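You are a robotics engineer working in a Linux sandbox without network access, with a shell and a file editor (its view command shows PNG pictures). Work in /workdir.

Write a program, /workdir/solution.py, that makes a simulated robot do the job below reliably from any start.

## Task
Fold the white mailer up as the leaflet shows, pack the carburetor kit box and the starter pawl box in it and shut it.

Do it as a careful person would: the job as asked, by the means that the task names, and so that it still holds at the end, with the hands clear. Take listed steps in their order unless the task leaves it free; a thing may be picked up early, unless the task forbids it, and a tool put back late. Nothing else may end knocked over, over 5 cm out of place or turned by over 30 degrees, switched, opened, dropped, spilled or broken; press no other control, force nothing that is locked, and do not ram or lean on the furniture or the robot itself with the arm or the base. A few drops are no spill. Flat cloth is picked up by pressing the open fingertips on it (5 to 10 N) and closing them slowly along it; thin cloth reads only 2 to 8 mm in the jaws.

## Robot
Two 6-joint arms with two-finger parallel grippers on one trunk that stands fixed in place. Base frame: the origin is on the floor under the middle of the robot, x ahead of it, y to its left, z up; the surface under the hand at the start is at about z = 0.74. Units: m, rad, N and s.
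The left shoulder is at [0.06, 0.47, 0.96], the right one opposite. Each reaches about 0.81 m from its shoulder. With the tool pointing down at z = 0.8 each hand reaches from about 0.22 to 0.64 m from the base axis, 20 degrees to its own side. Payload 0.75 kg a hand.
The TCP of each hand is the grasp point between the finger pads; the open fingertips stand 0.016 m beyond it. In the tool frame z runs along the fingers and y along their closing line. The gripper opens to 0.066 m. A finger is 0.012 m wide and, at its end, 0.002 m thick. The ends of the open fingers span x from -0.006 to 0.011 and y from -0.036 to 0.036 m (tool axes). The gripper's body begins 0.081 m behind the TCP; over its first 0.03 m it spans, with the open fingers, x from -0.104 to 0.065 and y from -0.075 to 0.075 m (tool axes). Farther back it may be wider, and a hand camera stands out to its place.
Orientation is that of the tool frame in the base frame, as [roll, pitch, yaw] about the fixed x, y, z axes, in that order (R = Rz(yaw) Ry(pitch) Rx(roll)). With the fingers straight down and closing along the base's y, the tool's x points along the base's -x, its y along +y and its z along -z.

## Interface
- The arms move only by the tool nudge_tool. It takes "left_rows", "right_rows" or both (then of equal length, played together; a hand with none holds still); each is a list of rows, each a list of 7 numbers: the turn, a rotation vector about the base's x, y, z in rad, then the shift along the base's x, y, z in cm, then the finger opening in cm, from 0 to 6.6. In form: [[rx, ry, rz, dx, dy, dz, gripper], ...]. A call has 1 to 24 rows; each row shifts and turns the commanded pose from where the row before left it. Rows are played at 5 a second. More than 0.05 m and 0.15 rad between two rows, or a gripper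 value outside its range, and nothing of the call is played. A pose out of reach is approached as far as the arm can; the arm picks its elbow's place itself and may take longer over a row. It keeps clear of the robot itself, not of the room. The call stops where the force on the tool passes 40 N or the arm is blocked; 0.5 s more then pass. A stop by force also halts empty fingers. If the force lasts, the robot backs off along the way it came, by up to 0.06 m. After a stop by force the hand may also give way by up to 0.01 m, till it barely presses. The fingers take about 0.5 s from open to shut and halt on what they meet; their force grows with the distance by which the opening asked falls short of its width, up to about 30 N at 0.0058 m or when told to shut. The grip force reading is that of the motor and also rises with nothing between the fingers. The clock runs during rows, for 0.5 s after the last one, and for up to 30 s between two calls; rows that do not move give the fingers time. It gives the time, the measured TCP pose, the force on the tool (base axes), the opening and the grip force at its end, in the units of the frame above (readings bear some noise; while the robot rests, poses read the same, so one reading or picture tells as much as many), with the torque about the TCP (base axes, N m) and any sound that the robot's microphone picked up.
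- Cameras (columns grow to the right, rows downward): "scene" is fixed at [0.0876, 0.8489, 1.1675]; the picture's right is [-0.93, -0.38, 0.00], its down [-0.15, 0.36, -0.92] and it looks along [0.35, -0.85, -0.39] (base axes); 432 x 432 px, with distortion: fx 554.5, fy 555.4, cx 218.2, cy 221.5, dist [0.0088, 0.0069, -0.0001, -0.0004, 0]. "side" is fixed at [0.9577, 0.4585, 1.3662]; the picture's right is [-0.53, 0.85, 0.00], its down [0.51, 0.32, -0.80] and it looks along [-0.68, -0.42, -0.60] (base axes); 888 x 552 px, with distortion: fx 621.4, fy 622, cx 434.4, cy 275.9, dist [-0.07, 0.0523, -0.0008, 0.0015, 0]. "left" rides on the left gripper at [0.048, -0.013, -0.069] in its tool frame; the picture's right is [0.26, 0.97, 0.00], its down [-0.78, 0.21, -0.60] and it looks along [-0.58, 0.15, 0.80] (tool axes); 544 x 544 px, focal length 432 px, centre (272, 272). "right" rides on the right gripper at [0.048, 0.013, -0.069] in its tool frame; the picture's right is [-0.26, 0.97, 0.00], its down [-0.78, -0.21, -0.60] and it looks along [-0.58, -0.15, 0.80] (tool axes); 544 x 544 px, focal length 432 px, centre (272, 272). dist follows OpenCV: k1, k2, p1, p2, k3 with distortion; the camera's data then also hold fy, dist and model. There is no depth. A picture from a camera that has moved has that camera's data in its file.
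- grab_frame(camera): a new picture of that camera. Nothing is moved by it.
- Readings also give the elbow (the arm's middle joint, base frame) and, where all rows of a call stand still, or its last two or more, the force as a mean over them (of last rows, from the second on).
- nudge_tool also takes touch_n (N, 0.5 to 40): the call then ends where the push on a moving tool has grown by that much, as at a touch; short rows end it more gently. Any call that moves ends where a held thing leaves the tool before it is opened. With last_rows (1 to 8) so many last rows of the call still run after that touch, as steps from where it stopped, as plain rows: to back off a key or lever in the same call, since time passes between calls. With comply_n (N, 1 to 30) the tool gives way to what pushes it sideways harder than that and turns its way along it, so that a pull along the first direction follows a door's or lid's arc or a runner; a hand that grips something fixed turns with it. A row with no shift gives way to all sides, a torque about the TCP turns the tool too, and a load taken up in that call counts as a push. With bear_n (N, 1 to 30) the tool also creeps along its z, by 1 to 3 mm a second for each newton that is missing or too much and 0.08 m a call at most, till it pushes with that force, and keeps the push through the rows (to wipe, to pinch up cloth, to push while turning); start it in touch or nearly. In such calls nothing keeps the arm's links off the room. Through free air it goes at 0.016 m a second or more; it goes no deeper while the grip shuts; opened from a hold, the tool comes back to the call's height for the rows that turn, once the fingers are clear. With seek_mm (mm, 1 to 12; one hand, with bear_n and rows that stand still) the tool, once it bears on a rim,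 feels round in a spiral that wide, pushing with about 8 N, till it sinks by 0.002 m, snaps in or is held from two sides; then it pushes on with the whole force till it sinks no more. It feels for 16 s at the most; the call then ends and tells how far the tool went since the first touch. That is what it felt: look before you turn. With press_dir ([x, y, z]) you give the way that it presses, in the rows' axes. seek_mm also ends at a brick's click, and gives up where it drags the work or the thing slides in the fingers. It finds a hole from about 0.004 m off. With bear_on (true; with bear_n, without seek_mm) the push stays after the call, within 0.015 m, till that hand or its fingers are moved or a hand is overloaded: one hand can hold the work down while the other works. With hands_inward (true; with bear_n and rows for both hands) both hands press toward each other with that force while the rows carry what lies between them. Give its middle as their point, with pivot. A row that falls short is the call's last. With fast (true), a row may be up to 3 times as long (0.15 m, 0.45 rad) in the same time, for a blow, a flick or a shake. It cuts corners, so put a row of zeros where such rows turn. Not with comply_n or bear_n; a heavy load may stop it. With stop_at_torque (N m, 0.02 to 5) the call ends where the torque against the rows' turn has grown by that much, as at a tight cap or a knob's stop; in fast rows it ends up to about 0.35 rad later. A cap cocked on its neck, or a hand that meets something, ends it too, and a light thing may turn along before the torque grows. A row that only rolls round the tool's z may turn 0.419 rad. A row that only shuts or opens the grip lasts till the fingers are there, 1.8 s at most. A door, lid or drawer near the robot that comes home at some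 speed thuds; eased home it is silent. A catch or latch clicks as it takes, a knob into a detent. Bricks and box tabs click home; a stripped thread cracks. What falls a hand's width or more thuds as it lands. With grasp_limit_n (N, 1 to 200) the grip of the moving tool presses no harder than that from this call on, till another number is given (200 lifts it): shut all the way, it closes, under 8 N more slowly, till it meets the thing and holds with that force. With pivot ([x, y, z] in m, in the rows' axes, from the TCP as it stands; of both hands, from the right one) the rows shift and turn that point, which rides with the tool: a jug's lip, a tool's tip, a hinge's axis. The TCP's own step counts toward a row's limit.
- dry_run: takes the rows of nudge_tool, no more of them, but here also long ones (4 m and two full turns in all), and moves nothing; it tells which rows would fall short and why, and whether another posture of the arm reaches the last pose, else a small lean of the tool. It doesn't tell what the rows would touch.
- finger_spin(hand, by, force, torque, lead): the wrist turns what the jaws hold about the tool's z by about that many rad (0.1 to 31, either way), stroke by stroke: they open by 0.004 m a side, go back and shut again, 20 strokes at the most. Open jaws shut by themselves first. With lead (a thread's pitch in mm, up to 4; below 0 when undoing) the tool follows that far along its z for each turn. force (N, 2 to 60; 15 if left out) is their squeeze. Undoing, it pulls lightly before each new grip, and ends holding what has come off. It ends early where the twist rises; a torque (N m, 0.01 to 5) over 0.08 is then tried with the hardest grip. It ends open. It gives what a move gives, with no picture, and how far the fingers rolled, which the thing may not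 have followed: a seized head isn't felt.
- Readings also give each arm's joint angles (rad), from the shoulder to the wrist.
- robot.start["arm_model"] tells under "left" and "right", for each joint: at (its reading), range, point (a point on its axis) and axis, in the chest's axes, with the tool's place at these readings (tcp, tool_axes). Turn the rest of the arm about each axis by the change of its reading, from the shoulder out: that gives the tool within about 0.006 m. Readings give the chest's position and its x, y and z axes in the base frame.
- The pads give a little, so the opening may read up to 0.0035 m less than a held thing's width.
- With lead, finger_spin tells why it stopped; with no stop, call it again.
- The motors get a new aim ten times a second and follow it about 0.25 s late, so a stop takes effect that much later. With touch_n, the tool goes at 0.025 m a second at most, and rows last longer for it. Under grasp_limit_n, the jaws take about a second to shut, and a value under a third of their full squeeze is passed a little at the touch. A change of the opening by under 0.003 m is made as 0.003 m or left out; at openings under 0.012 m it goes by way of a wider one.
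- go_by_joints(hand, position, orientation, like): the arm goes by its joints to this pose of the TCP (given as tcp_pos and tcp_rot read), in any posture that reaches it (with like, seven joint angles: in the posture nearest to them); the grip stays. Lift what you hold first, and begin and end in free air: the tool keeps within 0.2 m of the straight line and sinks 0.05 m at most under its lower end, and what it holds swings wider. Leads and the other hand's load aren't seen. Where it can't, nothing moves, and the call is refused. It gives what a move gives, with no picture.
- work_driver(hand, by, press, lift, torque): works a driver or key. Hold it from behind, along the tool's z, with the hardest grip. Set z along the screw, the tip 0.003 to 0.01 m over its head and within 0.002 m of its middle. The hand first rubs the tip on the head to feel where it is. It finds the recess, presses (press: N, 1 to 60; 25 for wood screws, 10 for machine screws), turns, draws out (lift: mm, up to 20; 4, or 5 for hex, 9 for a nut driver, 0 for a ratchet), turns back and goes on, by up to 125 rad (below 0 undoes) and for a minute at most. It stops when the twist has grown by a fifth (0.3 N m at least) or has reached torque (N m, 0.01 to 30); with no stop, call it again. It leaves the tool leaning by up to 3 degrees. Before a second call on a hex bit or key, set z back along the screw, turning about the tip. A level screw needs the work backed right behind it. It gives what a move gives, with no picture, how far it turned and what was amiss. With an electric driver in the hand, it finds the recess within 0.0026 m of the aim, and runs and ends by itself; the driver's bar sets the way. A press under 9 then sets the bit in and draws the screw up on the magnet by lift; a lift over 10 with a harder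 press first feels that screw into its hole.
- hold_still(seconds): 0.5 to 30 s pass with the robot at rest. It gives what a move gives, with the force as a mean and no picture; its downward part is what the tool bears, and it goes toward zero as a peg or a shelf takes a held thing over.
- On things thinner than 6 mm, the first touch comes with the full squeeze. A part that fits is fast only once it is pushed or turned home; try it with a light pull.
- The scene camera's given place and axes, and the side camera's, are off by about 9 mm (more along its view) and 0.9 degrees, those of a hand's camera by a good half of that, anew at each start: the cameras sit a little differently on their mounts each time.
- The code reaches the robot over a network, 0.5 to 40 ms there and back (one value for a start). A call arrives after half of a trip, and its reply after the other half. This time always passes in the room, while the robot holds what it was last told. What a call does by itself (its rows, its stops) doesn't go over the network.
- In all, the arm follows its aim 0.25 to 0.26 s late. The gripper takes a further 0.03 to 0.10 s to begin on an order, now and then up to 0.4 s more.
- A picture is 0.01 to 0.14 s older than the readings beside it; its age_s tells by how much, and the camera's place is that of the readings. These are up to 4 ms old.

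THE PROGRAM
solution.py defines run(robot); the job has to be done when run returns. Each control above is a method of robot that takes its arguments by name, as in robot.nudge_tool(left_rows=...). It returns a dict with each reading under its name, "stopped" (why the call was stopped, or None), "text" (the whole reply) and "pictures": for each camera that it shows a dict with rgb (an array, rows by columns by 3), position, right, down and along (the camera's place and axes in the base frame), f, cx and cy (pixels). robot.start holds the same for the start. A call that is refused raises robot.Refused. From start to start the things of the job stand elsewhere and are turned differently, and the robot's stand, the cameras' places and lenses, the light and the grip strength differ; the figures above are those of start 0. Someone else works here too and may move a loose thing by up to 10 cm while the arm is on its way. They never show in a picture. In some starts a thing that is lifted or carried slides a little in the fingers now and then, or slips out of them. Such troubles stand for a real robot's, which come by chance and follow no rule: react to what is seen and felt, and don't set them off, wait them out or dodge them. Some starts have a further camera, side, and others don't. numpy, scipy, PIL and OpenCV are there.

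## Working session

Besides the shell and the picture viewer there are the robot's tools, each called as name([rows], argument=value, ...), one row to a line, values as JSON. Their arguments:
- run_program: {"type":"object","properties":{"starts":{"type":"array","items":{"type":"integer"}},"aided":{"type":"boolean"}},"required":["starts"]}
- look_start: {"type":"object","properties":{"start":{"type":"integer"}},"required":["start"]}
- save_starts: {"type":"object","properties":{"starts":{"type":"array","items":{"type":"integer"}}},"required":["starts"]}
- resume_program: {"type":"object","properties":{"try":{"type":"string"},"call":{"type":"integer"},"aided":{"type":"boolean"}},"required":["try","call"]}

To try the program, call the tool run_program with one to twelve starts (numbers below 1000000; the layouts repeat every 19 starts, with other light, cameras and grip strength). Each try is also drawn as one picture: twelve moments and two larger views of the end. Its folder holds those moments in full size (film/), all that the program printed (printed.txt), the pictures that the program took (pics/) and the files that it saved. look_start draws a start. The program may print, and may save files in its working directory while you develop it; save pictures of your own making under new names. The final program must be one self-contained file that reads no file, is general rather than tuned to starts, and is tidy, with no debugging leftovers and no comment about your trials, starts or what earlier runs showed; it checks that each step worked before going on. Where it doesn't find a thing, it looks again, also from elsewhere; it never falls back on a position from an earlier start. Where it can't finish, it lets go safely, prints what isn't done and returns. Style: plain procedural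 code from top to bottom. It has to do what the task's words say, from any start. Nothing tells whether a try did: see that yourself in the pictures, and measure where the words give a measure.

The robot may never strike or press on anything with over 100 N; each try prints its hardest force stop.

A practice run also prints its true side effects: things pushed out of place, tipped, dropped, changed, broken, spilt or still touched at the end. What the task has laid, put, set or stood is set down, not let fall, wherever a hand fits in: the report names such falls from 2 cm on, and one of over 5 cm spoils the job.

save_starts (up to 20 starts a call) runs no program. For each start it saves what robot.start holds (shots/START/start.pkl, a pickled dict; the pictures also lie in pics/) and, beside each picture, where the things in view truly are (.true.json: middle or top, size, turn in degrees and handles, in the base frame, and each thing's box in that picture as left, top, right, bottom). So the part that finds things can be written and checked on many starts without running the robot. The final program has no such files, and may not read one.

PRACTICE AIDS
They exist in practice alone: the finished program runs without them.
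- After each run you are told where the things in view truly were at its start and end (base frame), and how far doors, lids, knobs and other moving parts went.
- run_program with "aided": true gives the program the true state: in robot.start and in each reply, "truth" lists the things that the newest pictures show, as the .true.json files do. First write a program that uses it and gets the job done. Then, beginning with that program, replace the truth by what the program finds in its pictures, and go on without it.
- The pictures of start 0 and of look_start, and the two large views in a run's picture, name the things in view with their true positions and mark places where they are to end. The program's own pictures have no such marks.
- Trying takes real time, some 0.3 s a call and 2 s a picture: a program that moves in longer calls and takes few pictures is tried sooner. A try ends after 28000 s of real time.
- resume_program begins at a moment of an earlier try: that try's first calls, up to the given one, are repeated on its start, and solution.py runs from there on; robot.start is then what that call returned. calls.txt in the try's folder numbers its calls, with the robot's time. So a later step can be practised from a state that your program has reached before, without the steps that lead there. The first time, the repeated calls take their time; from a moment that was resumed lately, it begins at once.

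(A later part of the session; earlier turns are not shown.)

```bash
cd /workdir; cat src/f_fold.py
```

```text
# ---------------------------------------------------------------- hands on the mailer

def spot(hand, point, axes, finger=0.0):
    """A pose given for the mailer's right side, mirrored for the left hand.

    The point (mm) lies by finger from the middle of the jaws, along their closing line.
    """
    point = np.array(point, float) - axes[:, 1] * finger
    if hand == "left":
        point, axes = point * [-1, 1, 1], np.diag([-1, 1, 1]) @ axes @ np.diag([1, -1, 1])
    return pose_at(point, axes)


def raised(pose, height):
    return pose[0] + EZ * height / 1000, pose[1]


def drawn_back(pose, distance):
    return pose[0] - pose[1][:, 2] * distance / 1000, pose[1]


def touch_down(hand, pose):
    """Lower the hand to this pose, and on until it is held up. How much higher (mm) that was."""
    move(free=True, **{hand: raised(pose, 20)})
    move(step=5, free=True, **{hand: raised(pose, 12)})
    move(step=5, **{hand: raised(pose, 6)})
    lag = min((tip(hand)[0] - pose[0])[2] * 1000 - 6, 2)
    for depth in (3.5, 6, 8.5, 11):
        move(step=4, **{hand: raised(pose, -depth)})
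        height = (tip(hand)[0] - pose[0])[2] * 1000
        if height + depth > max(lag, 0) + 3:
            break
    return height


def hold_down(hand, x, y, axes, opening, force=12.0):
    """Press the card on the table with both fingertips."""
    pose = spot(hand, (x, y, 4), axes)
    fly(hand, raised(pose, 40), opening)
    pose = ARM[hand]["held"] = raised(pose, touch_down(hand, pose))
    move(step=4, **{hand: pressed(hand, pose, -EZ * force)})


def hold_floor(hand, x, y, lean, force=18.0):
    hold_down(hand, x, y, turn(EX, lean) @ tilted(180, 0, -90), OPEN, force)


def let_go(hand, height=45):
    move(step=20, **{hand: [raised(ARM[hand]["held"], 10), raised(ARM[hand]["held"], height)]})


def pry(hand, edge, spin, radius, height, force):
    """Set one open finger on the table against a panel's side edge, push, and draw the edge up."""
    def at_edge(depth, z):
        return spot(hand, (edge[0] - depth, edge[1], z), tilted(180, 10, spin), -OPEN / 2 * np.sign(spin))

    fly(hand, at_edge(-6, 40), OPEN)
    table = touch_down(hand, at_edge(-6, 0))
    way = unit(at_edge(1, 0)[0] - at_edge(0, 0)[0])
    push = (pressed(hand, at_edge(0, 0), way * force)[0] - at_edge(0, 0)[0]) @ way * 1000
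    move(step=3, **{hand: [at_edge(-4, table - 2)] + [at_edge(push, table - 1.5)] * 3})
    trace(("in", round(push)), hand)
    move(step=2, **{hand: [at_edge(push * (1 - 0.5 * t * t) + radius - np.sqrt(radius ** 2 - (t * height) ** 2), t * height)
                           for t in (0.25, 0.5, 0.75, 1)]})
    trace("up", hand)
    move(step=8, **{hand: [at_edge(-12, height), at_edge(-12, height + 25)]})
    return table


def on_arc(x, hinge, radius, angle, behind=1.4):
    """A point on the outer face of a wall that turns about the level line Y = hinge."""
    c, s = np.cos(np.radians(angle)), np.sin(np.radians(angle))
    return np.array([x, hinge + np.sign(hinge) * (radius * c + behind * s), 1.4 + radius * s - behind * c])


def start_wall(hand, end):
    """Bend an ear of the front (end -1) or back wall (1) up, slide a finger on under the wall, and lift that."""
    def under(angle, out=0.0):
        axes = tilted(180, np.interp(angle, [6, 92], [55, 74]), 90 - max(end, 0) * 0.45 * max(angle - 20, 0))
        point = on_arc(72 + out, 51.5 * end, 56, angle, 1.4 + 3 * np.sin(np.radians(angle)))
        return spot(hand, point, axes, -OPEN / 2)

    hold_floor(OTHER[hand], *((10, -12, 6) if end > 0 else (30, 6, 13)))
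    pry(hand, (131.5, 72 if end > 0 else -88), 90 * end, 46.5, 33, 6.5)
    fly(hand, raised(under(3, 75), 30))
    move(free=True, step=10, **{hand: under(3, 75)})
    move(step=6, **{hand: [under(3, 12), under(6)]})
    trace("under", hand)
    move(step=6, **{hand: [under(angle) for angle in (18, 30, 45, 60, 75, 90, 100)]})
    NOW["reply"] = NOW["robot"].hold_still(seconds=3)
    trace("lift", hand)
    move(step=10, **{hand: [under(70), under(46), under(44, 75), raised(under(44, 75), 40)]})
    let_go(OTHER[hand])
    trace("out", hand)


def push_along(hand, poses, step=6.0, most=0.02):
    """Push through these poses, aiming beyond each by as much as the soft arm fell short of the last."""
    lead = np.zeros(3)
    for pose in poses:
        move(step=step, **{hand: (pose[0] + lead, pose[1])})
        lead += pose[0] - tip(hand)[0]
        lead *= most / max(most, np.linalg.norm(lead))
    trace("push", hand)


def hold_side(hand):
    hold_down(hand, 146, 0, tilted(180, 38, 0), OPEN, 22)


def flatten_back():
    """Fold the back wall right down onto the floor by its lid, so that it springs back to upright."""
    def on_lid(angle, bend, out=0.0):
        slope = np.radians(angle + bend)
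        point = on_arc(55, 51.5, 69.2, angle, 0) + [0, 32 * np.cos(slope) + 4 * np.sin(slope), 32 * np.sin(slope) - 4 * np.cos(slope)]
        axes = tilted(np.interp(angle, [90, 150], [195, 180]), np.interp(angle, [35, 60, 90, 150], [77, 82, 70, 42]), 0)
        return spot("right", point - unit(axes[:, 2] * [1, 1, 0]) * out, axes)

    hold_side("left")
    fly("right", raised(on_lid(34, 0, 95), 15), 0)
    move(free=True, step=10, right=on_lid(34, 0, 95))
    move(step=10, right=on_lid(34, 0))
    trace("behind", "right", "left")
    push_along("right", [on_lid(*angles) for angles in ((48, 2), (66, 3), (84, 4), (102, 5), (120, 6), (134, 8), (141, 10))])
    NOW["reply"] = NOW["robot"].hold_still(seconds=4)
    trace("flat", "right")
    move(step=12, right=[on_lid(angle, 0) for angle in (130, 110, 90, 68)] + [on_lid(64, 0, 80)])
    let_go("left")
    trace("out", "right")


def flatten_front():
    """Fold the front wall right down onto the floor, so that it springs back to upright."""
    def on_front(angle):
        axes = turn(EX, np.interp(angle, [50, 150], [5, 24])) @ tilted(180, 0, 90)
        point = on_arc(-15, -51.5, np.interp(angle, [40, 60, 140], [64, 58, 54]), angle, np.interp(angle, [40, 90, 175], [12, 7, 3]))
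        return spot("right", point, axes)

    hold_side("left")
    start = on_front(38)
    start = (start[0] + at(0, -14, 0) - at(0, 0, 0), start[1])
    fly("right", raised(start, 30), 0)
    move(free=True, step=10, right=start)
    push_along("right", [on_front(angle) for angle in (42, 58, 74, 90, 106, 122, 136, 144)])
    NOW["reply"] = NOW["robot"].hold_still(seconds=4)
    trace("flat", "right")
    move(step=10, right=[on_front(angle) for angle in (125, 100, 70)] + [raised(on_front(60), 70)])
    let_go("left")
    trace("out", "right")


def on_panel(name, folds, x, y, behind):
    """A point (mm, in the mailer's frame) behind a panel, with these folds changed, and the way to push it on."""
    R, t = panel_frames(np.zeros(3), {**NOW["folds"], **folds})[name]
    return R @ [x, y, -behind] + (t - EZ * TABLE) * 1000, R[:, 2]


def stage_of(hand, point, axes, finger, opening, force):
    """One finger (+1 or -1 along the closing line) at a point, pushing with a force given in the mailer's frame."""
    return (spot(hand, point, axes, finger * opening / 2), float(opening),
            rot(EZ * NOW["place"][2]) @ (force * np.array([-SIDE[hand], 1, 1])))


def sweep(hand, stages, most=0.016):
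    """Push through (pose, opening, force) stages, aiming beyond each by as much as the arm fell short of the last."""
    lead = np.zeros(3)
    for pose, opening, force in stages:
        aim = pressed(hand, pose, force)
        move(step=6, grips={hand: opening}, **{hand: (aim[0] + lead, pose[1])})
        lead = 0.5 * lead + 0.7 * (pose[0] - tip(hand)[0])
        lead *= most / max(most, np.linalg.norm(lead))
        trace(round(opening), hand)


def fold_ear(hand, end):
    """Sweep an ear in with one finger, then pinch it flat on its wall, so that it springs back to square."""
    wall = "back" if end > 0 else "front"
    ear = "right %s ear" % wall

    def stage(angle, reach, behind, spare, force):
        height = np.interp(angle, [45, 100], [13, 33 if end > 0 else 24])
        axes = tilted(177, np.interp(angle, [45, 100], [50, 66])) if end > 0 else tilted(184, 46)
        point, way = on_panel(ear, {ear: angle}, 85 + reach, (51 + height) * end, behind)
        point[2] = height
        opening = (on_panel(wall, {}, 60, (51 + height) * end, spare)[0] - point)[1] * end
        return stage_of(hand, point, axes, end, np.clip(opening, 14 * (angle < 170), OPEN), way * force)

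    start, opening, _ = stage(-8, 34, 22, 0, 0)
    fly(hand, drawn_back(start, 50), opening)
    move(free=True, **{hand: start})
    sweep(hand, [stage(*figures) for figures in ((15, 36, 6, 18, 3), (45, 36, 4, 18, 3), (75, 35, 3, 18, 2.5), (100, 34, 3, 10, 2.5),
                                                 (125, 33, 3, 4, 2), (150, 31, 3, 2, 1))])
    last = stage(178, 30, 3, 2, 0)
    move(step=6, grips={hand: 0}, **{hand: last[0]})
    NOW["reply"] = NOW["robot"].hold_still(seconds=3)
    trace("pinch", hand)
    for pose, opening, _ in (stage(140, 33, 5, 14, 0), stage(100, 38, 8, 18, 0)):
        move(step=10, grips={hand: opening}, **{hand: pose})
    move(**{hand: drawn_back(pose, 60)})
    NOW["folds"]["%s %s ear" % (hand, wall)] = 88
    trace("out", hand)


def on_side(hand, rise, roll, reach, axes, finger, opening, force, inward=0.0, y=-17):
    point, way = on_panel("right inner", {"right outer": rise, "right top": roll / 2, "right inner": roll / 2}, 164.1 + reach, y, 1.4)
    if opening is None:
        opening = np.clip(90 + np.interp(roll, [90, 150], [12, 1]) - point[0], 0, OPEN)
    return stage_of(hand, point, axes, finger, opening, way * force + np.cross(way, EY) * inward)


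def raise_side(hand):
    """Draw a side's edge up with one pad, slide the finger under it and push it up and over against the ears."""
    def stage(rise, roll, reach, tilt, force, inward=0.0):
        return on_side(hand, rise, roll, reach, tilted(180, tilt, 90), -1, OPEN, force, inward)

    edge = stage(0, 0, 73, 8, 0)[0]
    fly(hand, raised(edge, 40), OPEN)
    table = touch_down(hand, edge)
    poses = [pressed(hand, *stage(rise, 0, 67, 8 + rise / 4, 0, 7)[::2]) for rise in (0, 10, 20, 30, 38, 46)]
    move(step=3, **{hand: [raised(stage(0, 0, 71, 8, 0)[0], table - 3)] + [raised(poses[0], table - 2.5)] * 3})
    trace("in", hand)
    move(step=6, **{hand: poses[1:]})
    trace("up", hand)
    move(step=15, **{hand: [stage(*figures)[0] for figures in ((30, 0, 85, 25, 0), (4, 0, 85, 48, 0), (4, 0, 52, 50, 0))]})
    trace("under", hand)
    sweep(hand, [stage(*figures) for figures in ((25, 0, 52, 52, 1), (48, 0, 50, 55, 1.5), (70, 0, 50, 58, 1.5), (90, 3, 50, 60, 2),
                                                 (92, 25, 50, 60, 4), (92, 50, 50, 60, 4), (92, 70, 50, 63, 3.5))])
    NOW["reply"] = NOW["robot"].hold_still(seconds=2)
    back = [stage(*figures)[0] for figures in ((92, 40, 52, 60, 0), (70, 25, 55, 60, 0), (42, 22, 55, 58, 0))]
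    move(step=12, **{hand: back + [drawn_back(back[-1], 50)]})
    trace("out", hand)


def hold_astride(hand):
    hold_down(hand, 82, 3, turn(EX, 16) @ tilted(180, -3, -90), OPEN, 24)


def draw_ears(hand):
    """Press on the tops of two ears and close the jaws: that draws the front and back walls upright."""
    pose = spot(hand, (76, 0, 68), tilted(180, 55, 0))
    fly(hand, raised(pose, 30), OPEN)
    pose = ARM[hand]["held"] = raised(pose, touch_down(hand, pose))
    for opening in (66, 56, 46, 36, 26):
        move(step=4, grips={hand: opening}, **{hand: pressed(hand, raised(pose, (opening - OPEN) * 0.2), -EZ * 11)})
        trace(opening, hand)


def lock_side(hand, first):
    """Roll a raised side's inner half down over the ears, and pinch the two halves till the tab drops into its slot."""
    def axes(tilt):
        return turn(EX, 16) @ tilted(180, tilt, -90)

    def stage(rise, roll, reach, tilt, opening, force):
        return on_side(hand, rise, roll, reach, axes(tilt), -1, opening, force, y=0)

    start = stage(38, 20, 52, 12, 20, 0)[0]
    start = (start[0] + (spot(hand, (12, 0, 0), axes(0))[0] - at(0, 0, 0)), start[1])
    fly(hand, start, 20)
    sweep(hand, [stage(*figures) for figures in ((62, 30, 52, 15, 20, 1.5), (88, 36, 52, 18, 20, 2), (92, 55, 50, 20, 30, 3),
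                                                 (92, 76, 50, 18, None, 3.5))])
    NOW["folds"].update({hand + " outer": 91, hand + " top": 68, hand + " inner": 10})
    if first:
        let_go(OTHER[hand], 90)
        draw_ears(OTHER[hand])
    sweep(hand, [stage(*figures) for figures in ((92, 98, 50, 14, None, 3), (91, 120, 52, 11, None, 3), (90, 145, 56, 8, None, 2))])
    pinch = spot(hand, (82, 0, 18), axes(0))
    for _ in range(3):
        move(step=6, grips={hand: 34}, **{hand: spot(hand, (74, 0, 10), axes(0))})
        move(step=2, grips={hand: 0}, options={"grasp_limit_n": 200}, **{hand: pinch})
        trace(("pinch", gap(hand)), hand)
        for limit in (6, 3, 2):
            grip(6, {"grasp_limit_n": limit}, **{hand: 0})
        trace(("light", gap(hand)), hand)
        grip(4, **{hand: 26})
        grip(8, {"grasp_limit_n": 3}, **{hand: 0})
        trace(("check", gap(hand)), hand)
        if gap(hand) < 13:
            break
    grip(3, {"grasp_limit_n": 200}, **{hand: 30})
    NOW["folds"].update({hand + " outer": 90, hand + " top": 90, hand + " inner": 90, "front": 88, "back": 88})
    move(**{hand: drawn_back(pinch, 85)})
    top = spot(hand, (83, 0, 72), turn(EX, 16) @ tilted(180, 0, -90))
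    move(grips={hand: 0}, **{hand: raised(top, 25)})
    top = raised(top, touch_down(hand, top))
    for force in (12, 22):
        move(step=4, **{hand: pressed(hand, top, -EZ * force)})
        trace(force, hand)
    move(**{hand: [raised(top, 10), raised(top, 50)]})
    trace("out", hand)


def drag(place, reach):
    """Slide the mailer to another place under the pressing fingertips of both hands."""
    start = NOW["place"]
    across = turn(EZ, np.degrees(start[2] - place[2]) / 2) @ EY if reach < 0.12 else at(-1000, 0, 0) - at(0, 0, 0)
    axes = {hand: tilted(-80 * side, 36) for hand, side in SIDE.items()}
    poses = {hand: (at(0, 0, 4) + across * reach * side, axes[hand]) for hand, side in SIDE.items()}
    points = {}
    for hand in SIDE:
        fly(hand, raised(poses[hand], 40), 0)
        touch_down(hand, poses[hand])
        points[hand] = in_mailer(tip(hand)[0])
    lead = {hand: np.zeros(3) for hand in SIDE}
    for t in (0, 0.4, 0.8, 1, 1):
        NOW["place"] = start + (place - start) * t
        move(step=8, **{hand: pressed(hand, (at(*points[hand]) + lead[hand], axes[hand]), -EZ * 9) for hand in SIDE})
        for hand in SIDE:
            lead[hand] = np.clip(lead[hand] + (at(*points[hand]) - tip(hand)[0]) * [1, 1, 0] * (t > 0), -0.02, 0.02)
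    move(step=20, **{hand: [raised((at(*points[hand]), axes[hand]), height) for height in (10, 70)] for hand in SIDE})


def slide_by_wall(hand, place):
    """Take the raised front wall and slide the mailer to another place."""
    def on_wall():
        return spot(hand, on_panel("front", {}, 32, -98, 0)[0], turn(EX, 90 - NOW["folds"]["front"]) @ tilted(180, 0, 0))

    start = NOW["place"]
    fly(hand, drawn_back(on_wall(), 50), 40)
    move(free=True, step=10, **{hand: on_wall()})
    grip(**{hand: 0})
    trace(gap(hand), hand)
    poses = []
    for t in (0.25, 0.5, 0.75, 1):
        NOW["place"] = start + (place - start) * t
        poses.append(on_wall())
    move(step=8, **{hand: poses})
    trace("slid", hand)
    grip(**{hand: 30})
    move(**{hand: drawn_back(on_wall(), 50)})
```

```bash
cd /workdir; cat src/c_see.py src/d_cal.py; cat dev/off.py dev/mont.py dev/d2.py; ls runs | tail -8; cat runs/044*/log.txt; cat runs/043*/log.txt
```

```text
# ---------------------------------------------------------------- cameras

def camera_as_read(picture):
    axes = np.c_[picture["right"], picture["down"], picture["along"]]
    return np.array(picture["position"], float), Rotation.from_matrix(axes).as_matrix()


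def project(points, camera, picture):
    local = (points - camera[0]) @ camera[1]
    depth = np.maximum(local[..., 2], 1e-3)
    x, y = local[..., 0] / depth, local[..., 1] / depth
    if "dist" in picture:
        k1, k2, p1, p2, k3 = picture["dist"]
        r = np.minimum(x * x + y * y, 1.2)
        m = 1 + k1 * r + k2 * r * r + k3 * r ** 3
        x, y = x * m + 2 * p1 * x * y + p2 * (r + 2 * x * x), y * m + p1 * (r + 2 * y * y) + 2 * p2 * x * y
    return np.stack([x * picture["f"] + picture["cx"] - 0.5,
                     y * picture.get("fy", picture["f"]) + picture["cy"] - 0.5], -1)


def sample(image, uv):
    return map_coordinates(image, [uv[..., 1], uv[..., 0]], order=1, mode="nearest")


def inside(uv, picture, margin=3):
    height, width = picture["rgb"].shape[:2]
    return (uv.min(-1) > margin) & (uv[..., 0] < width - 1 - margin) & (uv[..., 1] < height - 1 - margin)


def nominal_mount(hand):
    """The hand camera's pose in the fingertip frame, as designed."""
    s = SIDE[hand]
    axes = np.c_[[0.256 * s, 0.9666, 0], [-0.7757, 0.2056 * s, -0.5967], [-0.5768, 0.1528 * s, 0.8024]]
    return np.array([0.0478, -0.0127 * s, -0.0692]) - TIP, Rotation.from_matrix(axes).as_matrix()


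def hand_camera(hand, q, cal=None):
    cal = ARM[hand]["cal"] if cal is None else cal
    p, R = tip_from_joints(hand, q, cal)
    place, axes = ARM[hand]["mount"]
    return p + R @ place, R @ rot(cal[12:15]) @ axes


def snap(name):
    """A new picture; a hand's picture carries the joint readings and the finger opening."""
    picture = dict(NOW["robot"].grab_frame(camera=name)["pictures"][name], name=name)
    if name in SIDE:
        picture.update(joints=joints(name), gap=gap(name))
    return picture


def camera_of(picture):
    if picture["name"] in SIDE:
        return hand_camera(picture["name"], picture["joints"])
    return NOW.get(picture["name"]) or camera_as_read(picture)


def strongest_steps(image, uv, normals, reach, skip=None):
    """Along each normal, where the image falls most steeply, and by how much."""
    s = np.arange(-reach - 2, reach + 2.1, 0.5)
    spots = uv[:, None] + normals[:, None] * s[None, :, None]
    values = sample(image, spots)
    fall, s = values[:, :-4] - values[:, 4:], s[2:-2]
    if skip is not None:
        fall[sample(skip, spots)[:, 2:-2] > 0] = 0
    best = np.argmax(fall * (1 - 0.3 * np.abs(s) / (reach + 2)), 1)
    top = fall[np.arange(len(best)), best]
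    weight = np.maximum(fall - 0.6 * top[:, None], 0) * (np.abs(np.arange(len(s)) - best[:, None]) < 5)
    return uv + normals * ((weight * s).sum(1) / (weight.sum(1) + 1e-9))[:, None], top


def finger_edges(picture, mount):
    """Pixels on the fingers' outlines near their ends, with outward normals."""
    corners = np.array([[8.5, 2.3, 0], [16.6, 19.8, -40], [8.5, 0, 0], [-1.3, 0, 0], [-15.7, 4.1, -40]])
    points, normals = [], []
    for s in (-1, 1):
        ends = (corners + [-TIP[0] * 1000, picture["gap"] / 2, 0]) * [1, s, 1] / 1000
        for a, b, sign, count in ((0, 1, 1, 12), (2, 3, -1, 6), (3, 4, -1, 12)):
            uv = project(ends[a] + (ends[b] - ends[a]) * np.linspace(0.1, 0.8, count)[:, None], mount, picture)
            along = unit(uv[-1] - uv[0])
            points.append(uv)
            normals.append(np.tile(np.array([along[1], -along[0]]) * s * sign, (count, 1)))
    return np.vstack(points), np.vstack(normals)


def fit_mount(hand, pictures):
    """Where the camera sits on the hand, from the open fingers' outlines in its pictures."""
    place, axes = nominal_mount(hand)
    picture = pictures[0]
    red = np.percentile([p["rgb"][..., 0] for p in pictures], 75, axis=0)
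    dark = -cv2.GaussianBlur(np.minimum(red, 130).astype(np.float32), (0, 0), 0.8)
    x = np.zeros(6)

    def mount(x):
        return place + x[:3] * 0.004, rot(x[3:] * 0.007) @ axes

    for reach in (70, 50, 30, 15, 8, 4, 3):
        uv, normals = finger_edges(picture, mount(x))
        found, fall = strongest_steps(dark, uv, normals, reach)
        good = (fall > 12) & inside(uv, picture)
        x = least_squares(lambda x: np.r_[((finger_edges(picture, mount(x))[0] - found) * normals).sum(1)[good]
                                          / max(reach / 6, 0.5), x], x, loss="soft_l1").x
    ARM[hand]["mount"] = mount(x)


def finger_mask(picture):
    """Where the picture's own fingers may be."""
    mask = np.zeros(picture["rgb"].shape[:2], np.uint8)
    if picture["name"] in SIDE:
        body = np.array([[-6.5, -1, 1.5], [6.5, -1, 1.5], [-6.5, 4, 1.5], [6.5, 4, 1.5], [-24, 2, -50], [18, 2, -50],
                         [-24, 26, -50], [18, 26, -50], [-33, 2, -75], [20, 2, -62], [-33, 36, -75], [20, 36, -62]])
        for s in (-1, 1):
            uv = project((body + [0, picture["gap"] / 2, 0]) * [1, s, 1] / 1000, ARM[picture["name"]]["mount"], picture)
            cv2.fillConvexPoly(mask, cv2.convexHull(np.clip(uv, -5000, 5000).astype(np.int32)), 1)
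    return mask


def from_above(picture, camera, xs, ys, height):
    """The picture laid on a level plane (rows along ys, columns along xs), and where it is valid."""
    gx, gy = np.meshgrid(xs, ys)
    points = np.dstack([gx, gy, np.full_like(gx, height)])
    uv = project(points, camera, picture).astype(np.float32)
    rgb = cv2.remap(cv2.GaussianBlur(picture["rgb"], (0, 0), 0.8), uv[..., 0], uv[..., 1], cv2.INTER_LINEAR)
    hidden = cv2.remap(finger_mask(picture), uv[..., 0], uv[..., 1], cv2.INTER_NEAREST)
    ahead = (points - camera[0]) @ camera[1][:, 2] > 0.02
    return rgb.astype(np.float32), inside(uv, picture) & ahead & (hidden == 0)


# ---------------------------------------------------------------- the flat blank

def search_blank(picture, camera, near=None):
    """The flat blank's place (x, y, yaw) whose rim best parts pale card from brown wood."""
    cell = 0.004
    xs, ys = np.arange(-0.15, 0.9, cell), np.arange(-0.7, 0.7, cell)
    rgb, valid = from_above(picture, camera, xs, ys, TABLE + CARD)
    valid &= rgb[..., 0] > 45
    pale = np.log((rgb[..., 2] + 6) / (rgb[..., 0] + 6))
    weight = cv2.GaussianBlur(valid.astype(np.float32), (0, 0), 1.5)
    pale = cv2.GaussianBlur(pale * valid, (0, 0), 1.5) / (weight + 1e-3)
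    slope = np.dstack([cv2.Sobel(pale, -1, 1, 0), cv2.Sobel(pale, -1, 0, 1)]) / 8
    slope *= ((weight > 0.8) / np.maximum(np.linalg.norm(slope, axis=2), 0.05))[..., None]
    half, best = 75, (-1.0, None)
    yaws = np.arange(-180, 180, 3.0) if near is None else np.degrees(near[2]) + np.arange(-21, 22, 3.0)
    gx, gy = np.meshgrid(xs[half:-half], ys[half:-half])
    allowed = gx > 0.12 if near is None else np.hypot(gx - near[0], gy - near[1]) < 0.13
    for yaw in yaws:
        R = turn(EZ, yaw)
        spots = np.round((RIM @ R.T)[:, :2] / cell).astype(int) + half
        pattern = np.zeros((2 * half + 1, 2 * half + 1, 2), np.float32)
        pattern[spots[:, 1], spots[:, 0]] = -(RIM_OUT @ R.T)[:, :2]
        score = cv2.matchTemplate(slope.astype(np.float32), pattern, cv2.TM_CCORR) * allowed / len(RIM)
        k = np.unravel_index(score.argmax(), score.shape)
        if score[k] > best[0]:
            best = (float(score[k]), np.array([gx[k], gy[k], np.radians(yaw)]))
    return best


def fit_camera_to_blank(picture, camera, place, reaches=(30, 20, 12, 8, 5, 4, 3)):
    """The camera's pose in the blank's frame, its covariance and the count of rim points that fit."""
    R, t = panel_frames(place, {})["floor"]
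    start = (R.T @ (camera[0] - t), R.T @ camera[1])
    rgb = picture["rgb"].astype(np.float32)
    blue = cv2.GaussianBlur(np.log(rgb[..., 2] + 8), (0, 0), 0.8)
    skip = finger_mask(picture) | cv2.dilate((cv2.blur(rgb[..., 0], (3, 3)) < 40).astype(np.uint8), np.ones((5, 5)))
    x = np.zeros(6)

    def moved(x):
        return start[0] + x[:3], rot(x[3:]) @ start[1]

    for reach in reaches:
        uv = project(RIM, moved(x), picture)
        along = project(RIM + np.cross(EZ, RIM_OUT) * 1e-3, moved(x), picture) - uv
        normals = -np.c_[along[:, 1], -along[:, 0]] / (np.linalg.norm(along, axis=1)[:, None] + 1e-9)
        facing = ((moved(x)[0] - RIM) * RIM_OUT).sum(1) > 0
        rim = RIM - np.outer(facing, EZ) * CARD * 0.3
        found, fall = strongest_steps(blue, uv, normals, reach, skip)
        seen = inside(uv, picture) & (sample(skip, uv) == 0)
        good = seen & (fall > 0.15)
        if good.sum() < 25:
            return None
        scale = max(reach / 6, 0.5) * np.where(facing[good], 3.0, 1.0)
        fit = least_squares(lambda x: np.r_[((project(rim[good], moved(x), picture) - found[good])
                                             * normals[good]).sum(1) / scale, x[:3] / 0.02, x[3:] / 0.08],
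                            x, loss="cauchy", x_scale=[0.01] * 3 + [0.03] * 3)
        x = fit.x
    fitting = int((np.abs(fit.fun[:-6]) < 2.5).sum())
    if fitting < 0.6 * seen.sum():
        return None
    return moved(x), np.linalg.inv(fit.jac.T @ fit.jac) * 4, fitting


def fit_arms(views, place):
    """Both arms' calibration and the blank's place, from pictures with known poses over the blank."""
    spread = np.array([0.02] * 3 + [0.07] * 3 + [0.005] * 3 + [0.001] * 3 + [0.005] * 3)
    weights = [np.linalg.inv(np.linalg.cholesky(cov + np.diag([4e-4 ** 2] * 3 + [1.5e-3 ** 2] * 3)))
               for _, _, cov in views]

    def unpack(x):
        both = np.r_[np.zeros(6), x[30:33] * 0.005, np.zeros(6)]
        return ({"left": x[:15] * spread + both, "right": x[15:30] * spread + both},
                place + x[33:] * [0.05, 0.05, 0.2])

    def errors(x):
        cals, where = unpack(x)
        R, t = rot(EZ * where[2]), np.array([where[0], where[1], TABLE + CARD / 2])
        out = [x]
        for (picture, seen, _), weight in zip(views, weights):
            p, axes = hand_camera(picture["name"], picture["joints"], cals[picture["name"]])
            out.append(weight @ np.r_[R.T @ (p - t) - seen[0], rotvec(R.T @ axes @ seen[1].T)])
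        return np.concatenate(out)

    x = least_squares(errors, np.zeros(36), max_nfev=8).x
    fit = least_squares(errors, x, loss="soft_l1", f_scale=2.0, max_nfev=25)
    cals, NOW["place"] = unpack(fit.x)
    for hand in SIDE:
        ARM[hand]["cal"] = cals[hand]
        ARM[hand]["goal"] = tip_from_joints(hand, ARM[hand]["aim"])
    return np.linalg.norm(fit.fun[36:].reshape(-1, 6), axis=1)


# ---------------------------------------------------------------- first look and calibration

def park_pose(hand):
    return np.array([0.32, 0.36 * SIDE[hand], 0.97]), tilted(-20 * SIDE[hand], 0)


def heading(hand, point):
    d = point - shoulder(hand)
    return np.degrees(np.arctan2(d[1], d[0]))


def view_pose(hand, target, axes, distance):
    """The fingertip pose with these axes whose camera looks at target from that distance."""
    place, camera_axes = ARM[hand]["mount"]
    return target - axes @ camera_axes[:, 2] * distance - axes @ place, axes


def hand_points(pose, opening=OPEN):
    """Corners of the fingers and the gripper's body."""
    half = opening / 2
    corners = [[x, s * (half + y), z] for s in (-1, 1)
               for x, y, z in ((-5, 2, 0), (5, 2, 0), (-30, 30, -68), (18, 30, -68))]
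    corners += [[x, s * y, z] for s in (-1, 1)
                for x, y, z in ((-30, 75, -97), (62, 40, -97), (20, 75, -97), (-108, 25, -97), (-108, 25, -150))]
    return pose[0] + np.array(corners) / 1000 @ pose[1].T


def roomy(hand, pose):
    """In reach, and clear of the robot's own platform and of the leaflet."""
    points = hand_points(pose)
    rise = np.maximum(points[:, 2] - TABLE, 0)
    return (reachable(hand, pose) and np.all((points[:, 0] > 0.185) | (points[:, 2] > 0.87))
            and np.all(points[:, 0] < 0.56 + 0.3 * rise))


def calibrate():
    """Find the flat blank, and learn from pictures of it where the hands truly are."""
    for hand in SIDE:
        ARM[hand]["mount"] = nominal_mount(hand)
    for hand in SIDE:
        fly(hand, park_pose(hand), OPEN)
    fixed = [snap(name) for name in ("scene", "side") if name in NOW["robot"].start["pictures"]]
    score, NOW["place"] = max((search_blank(p, camera_of(p)) for p in fixed), key=lambda found: found[0])
    views = []
    for hand, s in SIDE.items():
        pictures = []
        for veer, tilt, spin, distance in ((0, 0, 0, 0.36), (-25, 25, 90, 0.33), (25, 42, 130, 0.3), (20, 30, 60, 0.24),
                                           (0, 10, -45, 0.24), (25, 25, -90, 0.33), (-25, 42, -130, 0.3),
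                                           (0, 30, -110, 0.22)):
            for back in (0, 0.04, 0.08, 0.12):
                target = at(0, 45, 0) + [0, s * back, 0]
                pose = view_pose(hand, target, tilted(heading(hand, target) + veer * s, tilt, spin * s), distance)
                if roomy(hand, pose):
                    fly(hand, pose)
                    pictures.append(snap(hand))
                    break
        fly(hand, park_pose(hand))
        fit_mount(hand, pictures)
        for picture in pictures:
            camera = camera_of(picture)
            place = search_blank(picture, camera, NOW["place"])[1]
            fit = fit_camera_to_blank(picture, camera, place)
            if fit:
                views.append((picture, fit[0], fit[1]))
    NOW["views"] = views
    return fit_arms(views, NOW["place"])
"""Fake robot for offline checks of the motions."""
import os,sys
sys.path.insert(0,'/workdir/dev'); os.chdir('/workdir/pics')
import exp
from exp import *
import clear
exp.LOG=sys.stdout
class Fake:
    def hold_still(s,**k): return NOW['reply']
WORST={}; WATCH=[None]
def fake_play(paths,grips=None,free=False,**o):
    for h,p in paths.items():
        ARM[h]['goal']=p[-1]; ARM[h]['aim']=joints_for_tip(h,p[-1])
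        if grips and h in grips: ARM[h]['grip']=float(np.broadcast_to(grips[h],len(p))[-1])
    return True
exp._play=fake_play
lib.tip=lambda h:ARM[h]['goal']; lib.joints=lambda h:joints_for_tip(h,ARM[h]['goal']); lib.gap=lambda h:ARM[h]['grip']
lib.trace=lambda *a:None; lib.pressed=lambda h,p,f:p; lib.settle=lambda *a,**k:None
def _td(h,p): lib.move(**{h:p}); return 0
lib.touch_down=_td
def start(x=0.37,y=0,yaw=-104,folds={},leaflet=0.58):
    clear.offline(x,y,yaw); NOW.update(robot=Fake(),reply={'stopped':None},folds=dict(folds),boxes={},leaflet=leaflet)
    for h in SIDE: ARM[h].update(goal=park_pose(h),grip=66)
def rep(tag,folds={},limit=8,**poses):
    clear.report(tag,{h:p[0] for h,p in poses.items()},{h:p[1] for h,p in poses.items()},dict(NOW['folds'],**folds),limit)
import sys,cv2,numpy as np,os
def mont(files,out,n=3,h=None):
    ims=[]
    for f in files:
        im=cv2.imread(f)
        if h: im=cv2.resize(im,(int(im.shape[1]*h/im.shape[0]),h),interpolation=cv2.INTER_AREA if h<im.shape[0] else cv2.INTER_CUBIC)
        cv2.putText(im,os.path.basename(f)[:-4],(3,14),0,0.5,(0,255,0),1)
        ims.append(im)
    H=max(i.shape[0] for i in ims);W=max(i.shape[1] for i in ims)
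    ims=[cv2.copyMakeBorder(i,0,H-i.shape[0],0,W-i.shape[1],0) for i in ims]
    while len(ims)%n: ims.append(np.zeros_like(ims[0]))
    cv2.imwrite(out,np.vstack([np.hstack(ims[j:j+n]) for j in range(0,len(ims),n)]))
if __name__=='__main__':
    mont(sys.argv[3:],'/workdir/pics/m.png',int(sys.argv[1]),int(sys.argv[2]))
from off import *
start(0.36,0,-90,{'back':80,'front':77,'lid':5,**{f'{h} {w} ear':99 for h in SIDE for w in('front','back')}})
hp=lib.spot('left',(82,0,6),turn(EX,13)@tilted(180,-3,-90)); ARM['left']['goal']=hp
def sw(hand,stages):
    for p,o,f in stages: print(np.round(in_mailer(p[0])),end=' '); rep('%.0f'%o,{},12,left=(hp,66),right=(p,o))
lib.sweep=sw
lib.raise_side('right'); lib.lock_side('right')
037_start15
038_start15
039_start15
040_start15
041_start15
042_start15
043_start15
044_start15
  in l:(-198,-16,5.9) e(-15,5,1) F[-10,-3,0] RI=87 RO=90 RFE=90 RBE=89 RT=93 front=91 back=89 LFE=95 |d -1 1 1 0 t0
  up l:(-149,-25,111.6) e(0,0,1) F[-1,0,-4] RI=87 RO=90 RFE=90 RBE=89 RT=93 front=91 back=89 LFE=95 LBE=92 |d -1 1 1 0 t0
  under l:(-194,-18,35.3) e(1,-1,1) F[-1,-4,3] RI=87 RO=90 RFE=90 RBE=89 RT=93 front=91 back=89 LFE=95 |d -1 1 1 0 t0
  66 l:(-182,-19,84.0) e(1,-2,3) F[1,5,-5] RI=87 RO=90 RFE=90 RBE=89 RT=93 front=91 back=89 |d -1 1 1 0 t0
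  66 l:(-152,-17,123.1) e(1,-0,3) F[-1,0,-5] RI=87 RO=90 RFE=90 RBE=89 RT=93 front=91 back=89 LFE=95 LBE=92 |d -1 1 1 0 t0
  66 l:(-112,-19,149.3) e(3,-1,3) F[0,0,-4] RI=87 RO=90 RFE=90 RBE=89 RT=93 front=91 back=89 LFE=95 LBE=92 lid=4.3 |d -1 1 1 0 t0
  66 l:(-68,-20,156.2) e(2,-1,2) F[-3,-5,2] RI=87 RO=90 RFE=90 RBE=89 RT=93 front=91 back=89 lid=4.3 LFE=95 |d -1 1 1 0 t0
  66 l:(-43,-22,150.2) e(1,-1,2) F[-4,-4,2] RI=87 RO=90 RFE=90 RBE=89 RT=93 front=91 lid=4.3 back=89 LFE=95 |d -1 1 1 0 t0
  66 l:(-29,-19,135.9) e(0,-1,3) F[-3,-5,2] RI=87 RO=90 RFE=90 RBE=89 RT=93 lid=4.3 front=91 back=89 LFE=95 |d -1 1 1 0 t0
  66 l:(-19,-16,120.2) e(2,0,3) F[-2,-4,3] RI=87 RO=90 RFE=90 RBE=89 RT=93 lid=4.3 front=91 back=89 LFE=95 LBE=92 |d -1 1 1 0 t0
  out l:(-191,-18,159.1) e(3,-1,3) F[2,5,-4] RI=87 RO=90 RFE=90 RBE=89 RT=93 front=91 back=89 lid=4.3 LFE=95 |d -1 1 1 0 t0
LOOK [367.8, -2.2, -95.2] RI=87 RO=90 RFE=90 RT=93 front=91 back=89 lid=4.3 LFE=95 LBE=92 RBE=89 
CK rleft 317 t 571.1
  20 l:(-129,-1,119.0) e(-1,0,-0) F[-4,-4,1] RI=87 RO=90 RFE=90 RBE=89 RT=93 front=91 back=89 LFE=95 LBE=92 |d 0 0 1 0 t0
  20 l:(-70,-2,117.0) e(-1,-1,0) F[-5,-3,1] RI=87 RO=90 RFE=90 RBE=89 RT=93 front=91 lid=4.3 LFE=95 back=89 LBE=92 |d 0 0 1 0 t0
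  30 l:(-56,-1,96.5) e(-1,-1,-1) F[-4,-5,2] RI=87 RO=90 RFE=90 RBE=89 RT=93 LFE=95 lid=4.3 LBE=92 front=91 back=89 |d 0 0 1 0 t0
  66 l:(-65,2,76.2) e(-0,0,1) F[0,0,1] RI=87 RO=90 RFE=90 RBE=89 RT=93 LFE=95 LBE=92 front=91 lid=4.3 back=89 |d 0 0 1 0 t0
  66 l:(-66,0,55.6) e(1,-0,1) F[-5,-4,2] RI=87 RO=90 RFE=90 RBE=89 LFE=95 RT=93 LBE=92 front=91 back=89 lid=4.3 |d 0 0 1 0 t0
  61 l:(-69,2,42.7) e(1,-1,2) F[-5,-5,2] RI=87 RO=90 RFE=90 LFE=95 RBE=89 LBE=92 RT=93 front=91 back=89 |d 0 0 1 0 t0
  43 l:(-72,2,23.1) e(-0,-0,0) F[-5,-4,2] RI=87 RO=90 LFE=95 RFE=90 LBE=92 RBE=89 RT=93 front=91 back=89 |d 0 0 1 0 t0
   TIGHT left ['lock_side:270'] -3
   TIGHT left ['lock_side:271'] 0
  ('pinch', 2.2) l:(-86,-0,11.7) e(-4,-0,-6) F[9,8,-12] RI=87 RO=90 LFE=86 RFE=90 LBE=86 RBE=90 RT=93 front=90 back=87 |d 1 -1 2 0 t0
   TIGHT left ['grip:231'] 5
   TIGHT left ['grip:231'] 5
   TIGHT left ['grip:231'] 5
  ('light', 3.0) l:(-88,-1,14.3) e(-6,-1,-4) F[5,3,-7] RI=87 RO=90 LFE=85 RFE=89 LBE=85 RBE=90 RT=93 front=89 back=87 |d 0 -1 1 0 t0
   TIGHT left ['grip:231'] 5
   TIGHT left ['grip:231'] 5
  ('check', 2.7) l:(-87,-0,18.7) e(-5,-0,1) F[2,2,0] RI=87 RO=90 LFE=86 RFE=89 LBE=86 RBE=89 RT=93 front=89 back=88 |d 0 -1 1 0 t0
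   TIGHT left ['grip:231'] 5
  12 l:(-95,-0,49.9) e(-4,7,5) F[-1,1,7] RI=87 RO=90 RFE=90 RBE=89 LFE=78 LBE=86 RT=93 front=90 back=88 |d 0 -1 1 0 t0
  22 l:(-97,0,48.9) e(1,14,17) F[-1,1,16] RI=87 RO=90 RFE=90 RBE=89 LFE=76 LBE=86 RT=93 front=91 back=88 |d 0 -1 1 0 t0
  out l:(-88,3,110.1) e(-5,3,-0) F[1,0,-4] RI=87 RO=90 RFE=90 RBE=89 RT=92 LFE=80 front=90 LBE=86 back=88 lid=4.3 |d 0 -1 1 0 t0
LOOK [365.8, -4.2, -95.2] RT=92 RO=90 RFE=90 LFE=80 RI=87 RBE=89 LBE=86 
CK s8 353 t 637.1
  20 r:(130,1,119.1) e(2,1,-0) F[4,-3,0] LFE=100 LBE=100 RT=29 front=77 back=80 RO=64 RFE=100 RBE=99 |d 0 0 1 0 t0
  20 r:(71,1,118.4) e(2,2,1) F[7,-3,0] LFE=100 LBE=100 RT=33 RO=89 front=77 RFE=100 RBE=99 back=80 lid=4.8 |d 0 0 1 0 t0
  30 r:(55,1,99.4) e(1,2,3) F[5,-3,3] RI=7 LFE=100 LBE=100 RT=48 RO=92 RFE=100 RBE=100 lid=4.8 front=77 back=80 |d 0 0 1 0 t0
  66 r:(65,2,76.5) e(-1,1,3) F[-1,0,4] RT=64 RI=11 LFE=100 LBE=100 RO=92 RFE=100 RBE=100 front=77 back=80 lid=4.8 |d 0 0 1 0 t0
  66 l:(-73,-0,70.5) e(10,5,16) F[3,3,12] RT=69 RI=10 RO=90 LBE=93 LFE=95 RFE=100 RBE=99 front=76 back=77 |d 0 -1 1 0 t0
  56 l:(-74,-1,69.1) e(8,5,16) F[1,2,15] RT=69 RI=10 RO=90 LFE=94 LBE=92 RFE=100 RBE=99 front=80 lid=4.5 |d 0 -1 1 0 t0
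  46 l:(-75,0,67.1) e(8,6,16) F[-1,0,14] RT=69 RI=10 LFE=92 LBE=91 RO=90 RFE=100 RBE=99 front=86 lid=4.4 |d 0 -1 1 0 t0
  36 l:(-75,0,65.1) e(8,6,16) F[-1,-2,13] RT=70 RI=10 LBE=90 LFE=91 RO=90 RFE=100 RBE=99 front=90 lid=4.4 |d 0 -1 1 0 t0
  26 l:(-75,-0,62.0) e(7,6,15) F[-2,-2,12] RT=70 RI=10 LBE=90 LFE=92 RO=90 RFE=100 RBE=99 lid=4.2 front=91 |d 0 -1 1 0 t0
  66 r:(67,2,56.7) e(-0,0,2) F[6,-3,2] RT=89 RI=10 RO=91 RFE=100 LBE=91 LFE=92 RBE=99 front=91 back=88 |d 0 -1 1 0 t0
  61 r:(66,2,43.9) e(-2,-0,4) F[5,-3,4] RI=17 RT=99 RO=90 RFE=100 RBE=98 LBE=91 LFE=92 front=91 back=88 |d 0 -1 1 0 t0
  43 r:(69,2,26.8) e(-4,-0,5) F[4,-2,4] RI=44 RO=90 RFE=97 RT=99 RBE=95 LBE=92 LFE=93 front=91 back=88 |d -1 -1 1 0 t0
  ('pinch', 23.8) r:(76,2,23.4) e(-6,2,7) F[3,-1,7] RI=65 RO=89 RFE=91 RT=97 RBE=90 LBE=92 LFE=95 front=91 back=88 |d -3 -0 1 0 t0
  ('light', 24.6) r:(76,2,23.2) e(-6,2,7) F[0,1,6] RI=66 RO=89 RFE=90 RT=96 RBE=90 LBE=92 LFE=95 front=91 back=88 |d -3 -0 1 0 t0
  ('check', 25.4) r:(76,0,20.8) e(-6,0,5) F[0,0,3] RI=66 RO=89 RFE=89 RT=96 RBE=90 LBE=93 LFE=95 front=91 back=88 |d -3 -0 1 0 t0
  ('pinch', 8.4) r:(82,2,20.0) e(-0,2,4) F[2,-1,9] RO=90 RI=111 RFE=90 RBE=90 RT=69 LBE=93 LFE=96 front=91 back=88 |d -4 1 1 -1 t0
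  ('light', 9.2) r:(82,2,19.4) e(-0,2,3) F[3,-2,4] RO=90 RI=104 RFE=90 RBE=90 RT=76 LBE=93 LFE=96 front=91 back=88 |d -4 1 1 -1 t0
  ('check', 9.2) r:(82,0,18.3) e(-0,0,2) F[4,-2,4] RO=90 RI=102 RFE=90 RBE=90 RT=79 LBE=93 LFE=96 front=91 back=88 |d -4 1 1 -1 t0
SOUND ['heard: click']
  10 r:(82,1,73.3) e(-8,5,12) F[-4,2,11] RT=82 LBE=93 LFE=96 RI=97 RO=90 RFE=90 RBE=90 front=91 back=88 |d -4 1 1 -1 t0
  20 r:(82,1,72.8) e(-15,10,23) F[-4,1,19] RT=86 LBE=93 LFE=96 RI=93 RO=90 RFE=90 RBE=89 front=91 back=88 |d -4 1 1 -1 t0
  28 r:(82,1,72.3) e(-21,13,32) F[-6,3,27] RT=92 LBE=93 LFE=96 RI=88 RO=90 RFE=90 RBE=89 front=91 back=88 |d -4 1 1 -1 t0
  out r:(83,1,124.9) e(-0,1,1) F[-1,0,-4] LBE=93 LFE=96 RT=93 RI=87 RO=90 lid=4.3 front=91 back=88 RFE=90 |d -4 1 1 -1 t0
LOOK [366.8, -3.2, -95.2] RT=93 LFE=95 lid=4.3 LBE=92 RI=87 RO=90 RFE=90 front=91 back=88 
CK lright 290 t 515.9
  in l:(-198,-17,8.3) e(-10,3,2) F[-8,-4,1] RI=87 RO=90 RFE=90 RT=93 front=91 back=89 LFE=95 LBE=92 |d -1 1 1 0 t0
  up l:(-197,-16,20.9) e(-9,4,1) F[-6,1,-4] RI=87 RO=90 RFE=90 LI=4.1 RT=93 LT=4.3 front=91 back=89 LFE=95 LBE=92 |d -1 1 1 0 t0
  up l:(-195,-17,43.1) e(-7,4,1) F[0,7,-3] RI=87 RO=90 RFE=90 LI=7 RT=93 LT=7 front=91 LO=5.6 back=89 LFE=95 LBE=92 |d -1 1 1 0 t0
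  up l:(-192,-21,69.0) e(-1,0,2) F[3,4,-3] RI=87 RO=90 RFE=90 RT=93 front=91 back=89 LFE=95 |d -1 1 1 0 t0
  up l:(-186,-18,82.5) e(-2,1,1) F[1,2,2] RI=87 RO=90 RFE=90 RT=93 front=91 back=89 LFE=95 |d -1 1 1 0 t0
  66 l:(-156,-17,120.9) e(1,1,3) F[-1,0,-4] RI=87 RO=90 RFE=90 RT=93 front=91 back=89 LFE=95 LBE=92 |d -1 1 1 0 t0
  66 l:(-119,-18,146.5) e(1,1,3) F[-1,0,-5] RI=87 RO=90 RFE=90 RT=93 front=91 back=89 LFE=95 LBE=92 lid=4.3 |d -1 1 1 0 t0
  66 l:(-69,-19,157.1) e(-0,1,3) F[-3,-5,2] RI=87 RO=90 RFE=90 RT=93 front=91 back=89 lid=4.3 LFE=95 LBE=92 |d -1 1 1 0 t0
  66 l:(-43,-22,149.0) e(-0,1,1) F[-3,-4,2] RI=87 RO=90 RFE=90 RT=93 front=91 back=89 lid=4.3 LFE=95 LBE=92 |d -1 1 1 0 t0
  66 l:(-29,-17,133.8) e(-1,2,1) F[-4,-4,3] RI=87 RO=90 RFE=90 RT=93 lid=4.3 front=91 back=89 LFE=95 LBE=92 |d -1 1 1 0 t0
  66 l:(-21,-16,119.4) e(-1,2,0) F[-3,-4,3] RI=87 RO=90 RFE=90 RT=93 lid=4.3 front=91 back=89 LFE=95 LBE=92 |d -1 1 1 0 t0
  out l:(-193,-16,158.3) e(1,1,2) F[2,5,-4] RI=87 RO=90 RFE=90 RT=93 front=91 back=89 lid=4.3 LFE=95 LBE=92 |d -1 1 1 0 t0
LOOK [367.8, -2.2, -95.2] RI=87 RO=90 RFE=90 RT=93 front=91 back=89 lid=4.3 LFE=95 LBE=92 RBE=89 
CK rleft 318 t 568.0
  20 l:(-127,-1,119.0) e(0,0,-0) F[-4,-4,1] RI=87 RO=90 RFE=90 RBE=89 RT=93 front=91 back=89 LFE=95 LBE=92 |d 0 0 1 0 t0
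  20 l:(-70,-2,118.6) e(0,-0,2) F[-4,-5,1] RI=87 RO=90 RFE=90 RBE=89 RT=93 front=91 lid=4.3 back=89 LFE=95 LBE=92 |d 0 0 1 0 t0
  30 l:(-54,1,98.8) e(2,2,2) F[-1,-2,1] RI=87 RO=90 RFE=90 RBE=89 RT=93 lid=4.3 LFE=95 LBE=92 front=91 back=89 |d 0 0 1 0 t0
  66 l:(-68,1,72.5) e(-1,0,-1) F[1,0,3] RI=87 RO=90 RFE=90 RBE=89 RT=93 LFE=95 LBE=92 front=91 back=89 lid=4.3 |d 0 0 1 0 t0
  66 l:(-67,1,55.6) e(0,0,1) F[-4,-4,2] RI=87 RO=90 RFE=90 RBE=89 LFE=95 RT=93 LBE=92 front=91 back=89 lid=4.3 |d 0 0 1 0 t0
  61 l:(-70,4,39.8) e(-0,1,-1) F[-5,-4,2] RI=87 RO=90 RFE=90 LFE=95 RBE=89 LBE=92 RT=93 front=91 back=89 |d 0 0 1 0 t0
  43 l:(-71,1,23.7) e(-0,-0,-1) F[-5,-4,2] RI=87 RO=90 LFE=95 RFE=90 RBE=89 LBE=92 RT=93 front=91 back=89 |d 0 0 1 0 t0
   TIGHT left ['lock_side:270'] 5
   TIGHT left ['grip:231'] 5
  ('pinch', 2.2) l:(-82,1,16.6) e(-0,1,1) F[-5,-3,3] RI=87 RO=90 LFE=92 RFE=90 LBE=91 RBE=89 RT=93 front=91 back=89 |d 0 0 1 0 t0
   TIGHT left ['grip:231'] 5
   TIGHT left ['grip:231'] 5
   TIGHT left ['grip:231'] 5
  ('light', 3.0) l:(-81,1,16.3) e(1,1,0) F[-3,-2,3] RI=87 RO=90 LFE=93 RFE=90 LBE=93 RBE=89 RT=93 front=91 back=89 |d 0 0 1 0 t0
   TIGHT left ['grip:231'] 5
   TIGHT left ['grip:231'] 5
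  ('check', 3.0) l:(-80,1,16.7) e(2,1,1) F[-1,-1,2] RI=87 RO=90 LFE=94 RFE=90 LBE=94 RBE=89 RT=93 front=91 back=89 |d 0 0 1 0 t0
   TIGHT left ['grip:231'] 5
  10 l:(-90,-5,49.9) e(-0,1,2) F[1,2,4] RI=87 RO=90 RFE=90 LFE=94 RBE=90 RT=93 LBE=94 front=91 back=89 |d 0 0 1 0 t0
  20 l:(-93,-4,47.9) e(4,8,13) F[1,1,14] RI=87 RO=90 RFE=90 LFE=91 RBE=90 RT=93 LBE=94 front=91 back=89 |d 0 0 1 0 t0
  28 l:(-93,-4,46.7) e(9,14,22) F[2,3,20] RI=87 RO=90 RFE=90 LFE=91 RBE=90 RT=93 LBE=94 front=91 back=89 |d 0 0 1 0 t0
  out l:(-85,3,111.1) e(-2,3,1) F[1,0,-4] RI=87 RO=90 RFE=90 RBE=90 RT=93 front=91 LFE=89 LBE=94 back=89 lid=4.3 |d 0 0 1 0 t0
LOOK [365.8, -6.2, -95.2] RT=93 RO=90 RFE=90 RI=87 RBE=90 LFE=89 
CK s8 355 t 635.7
```

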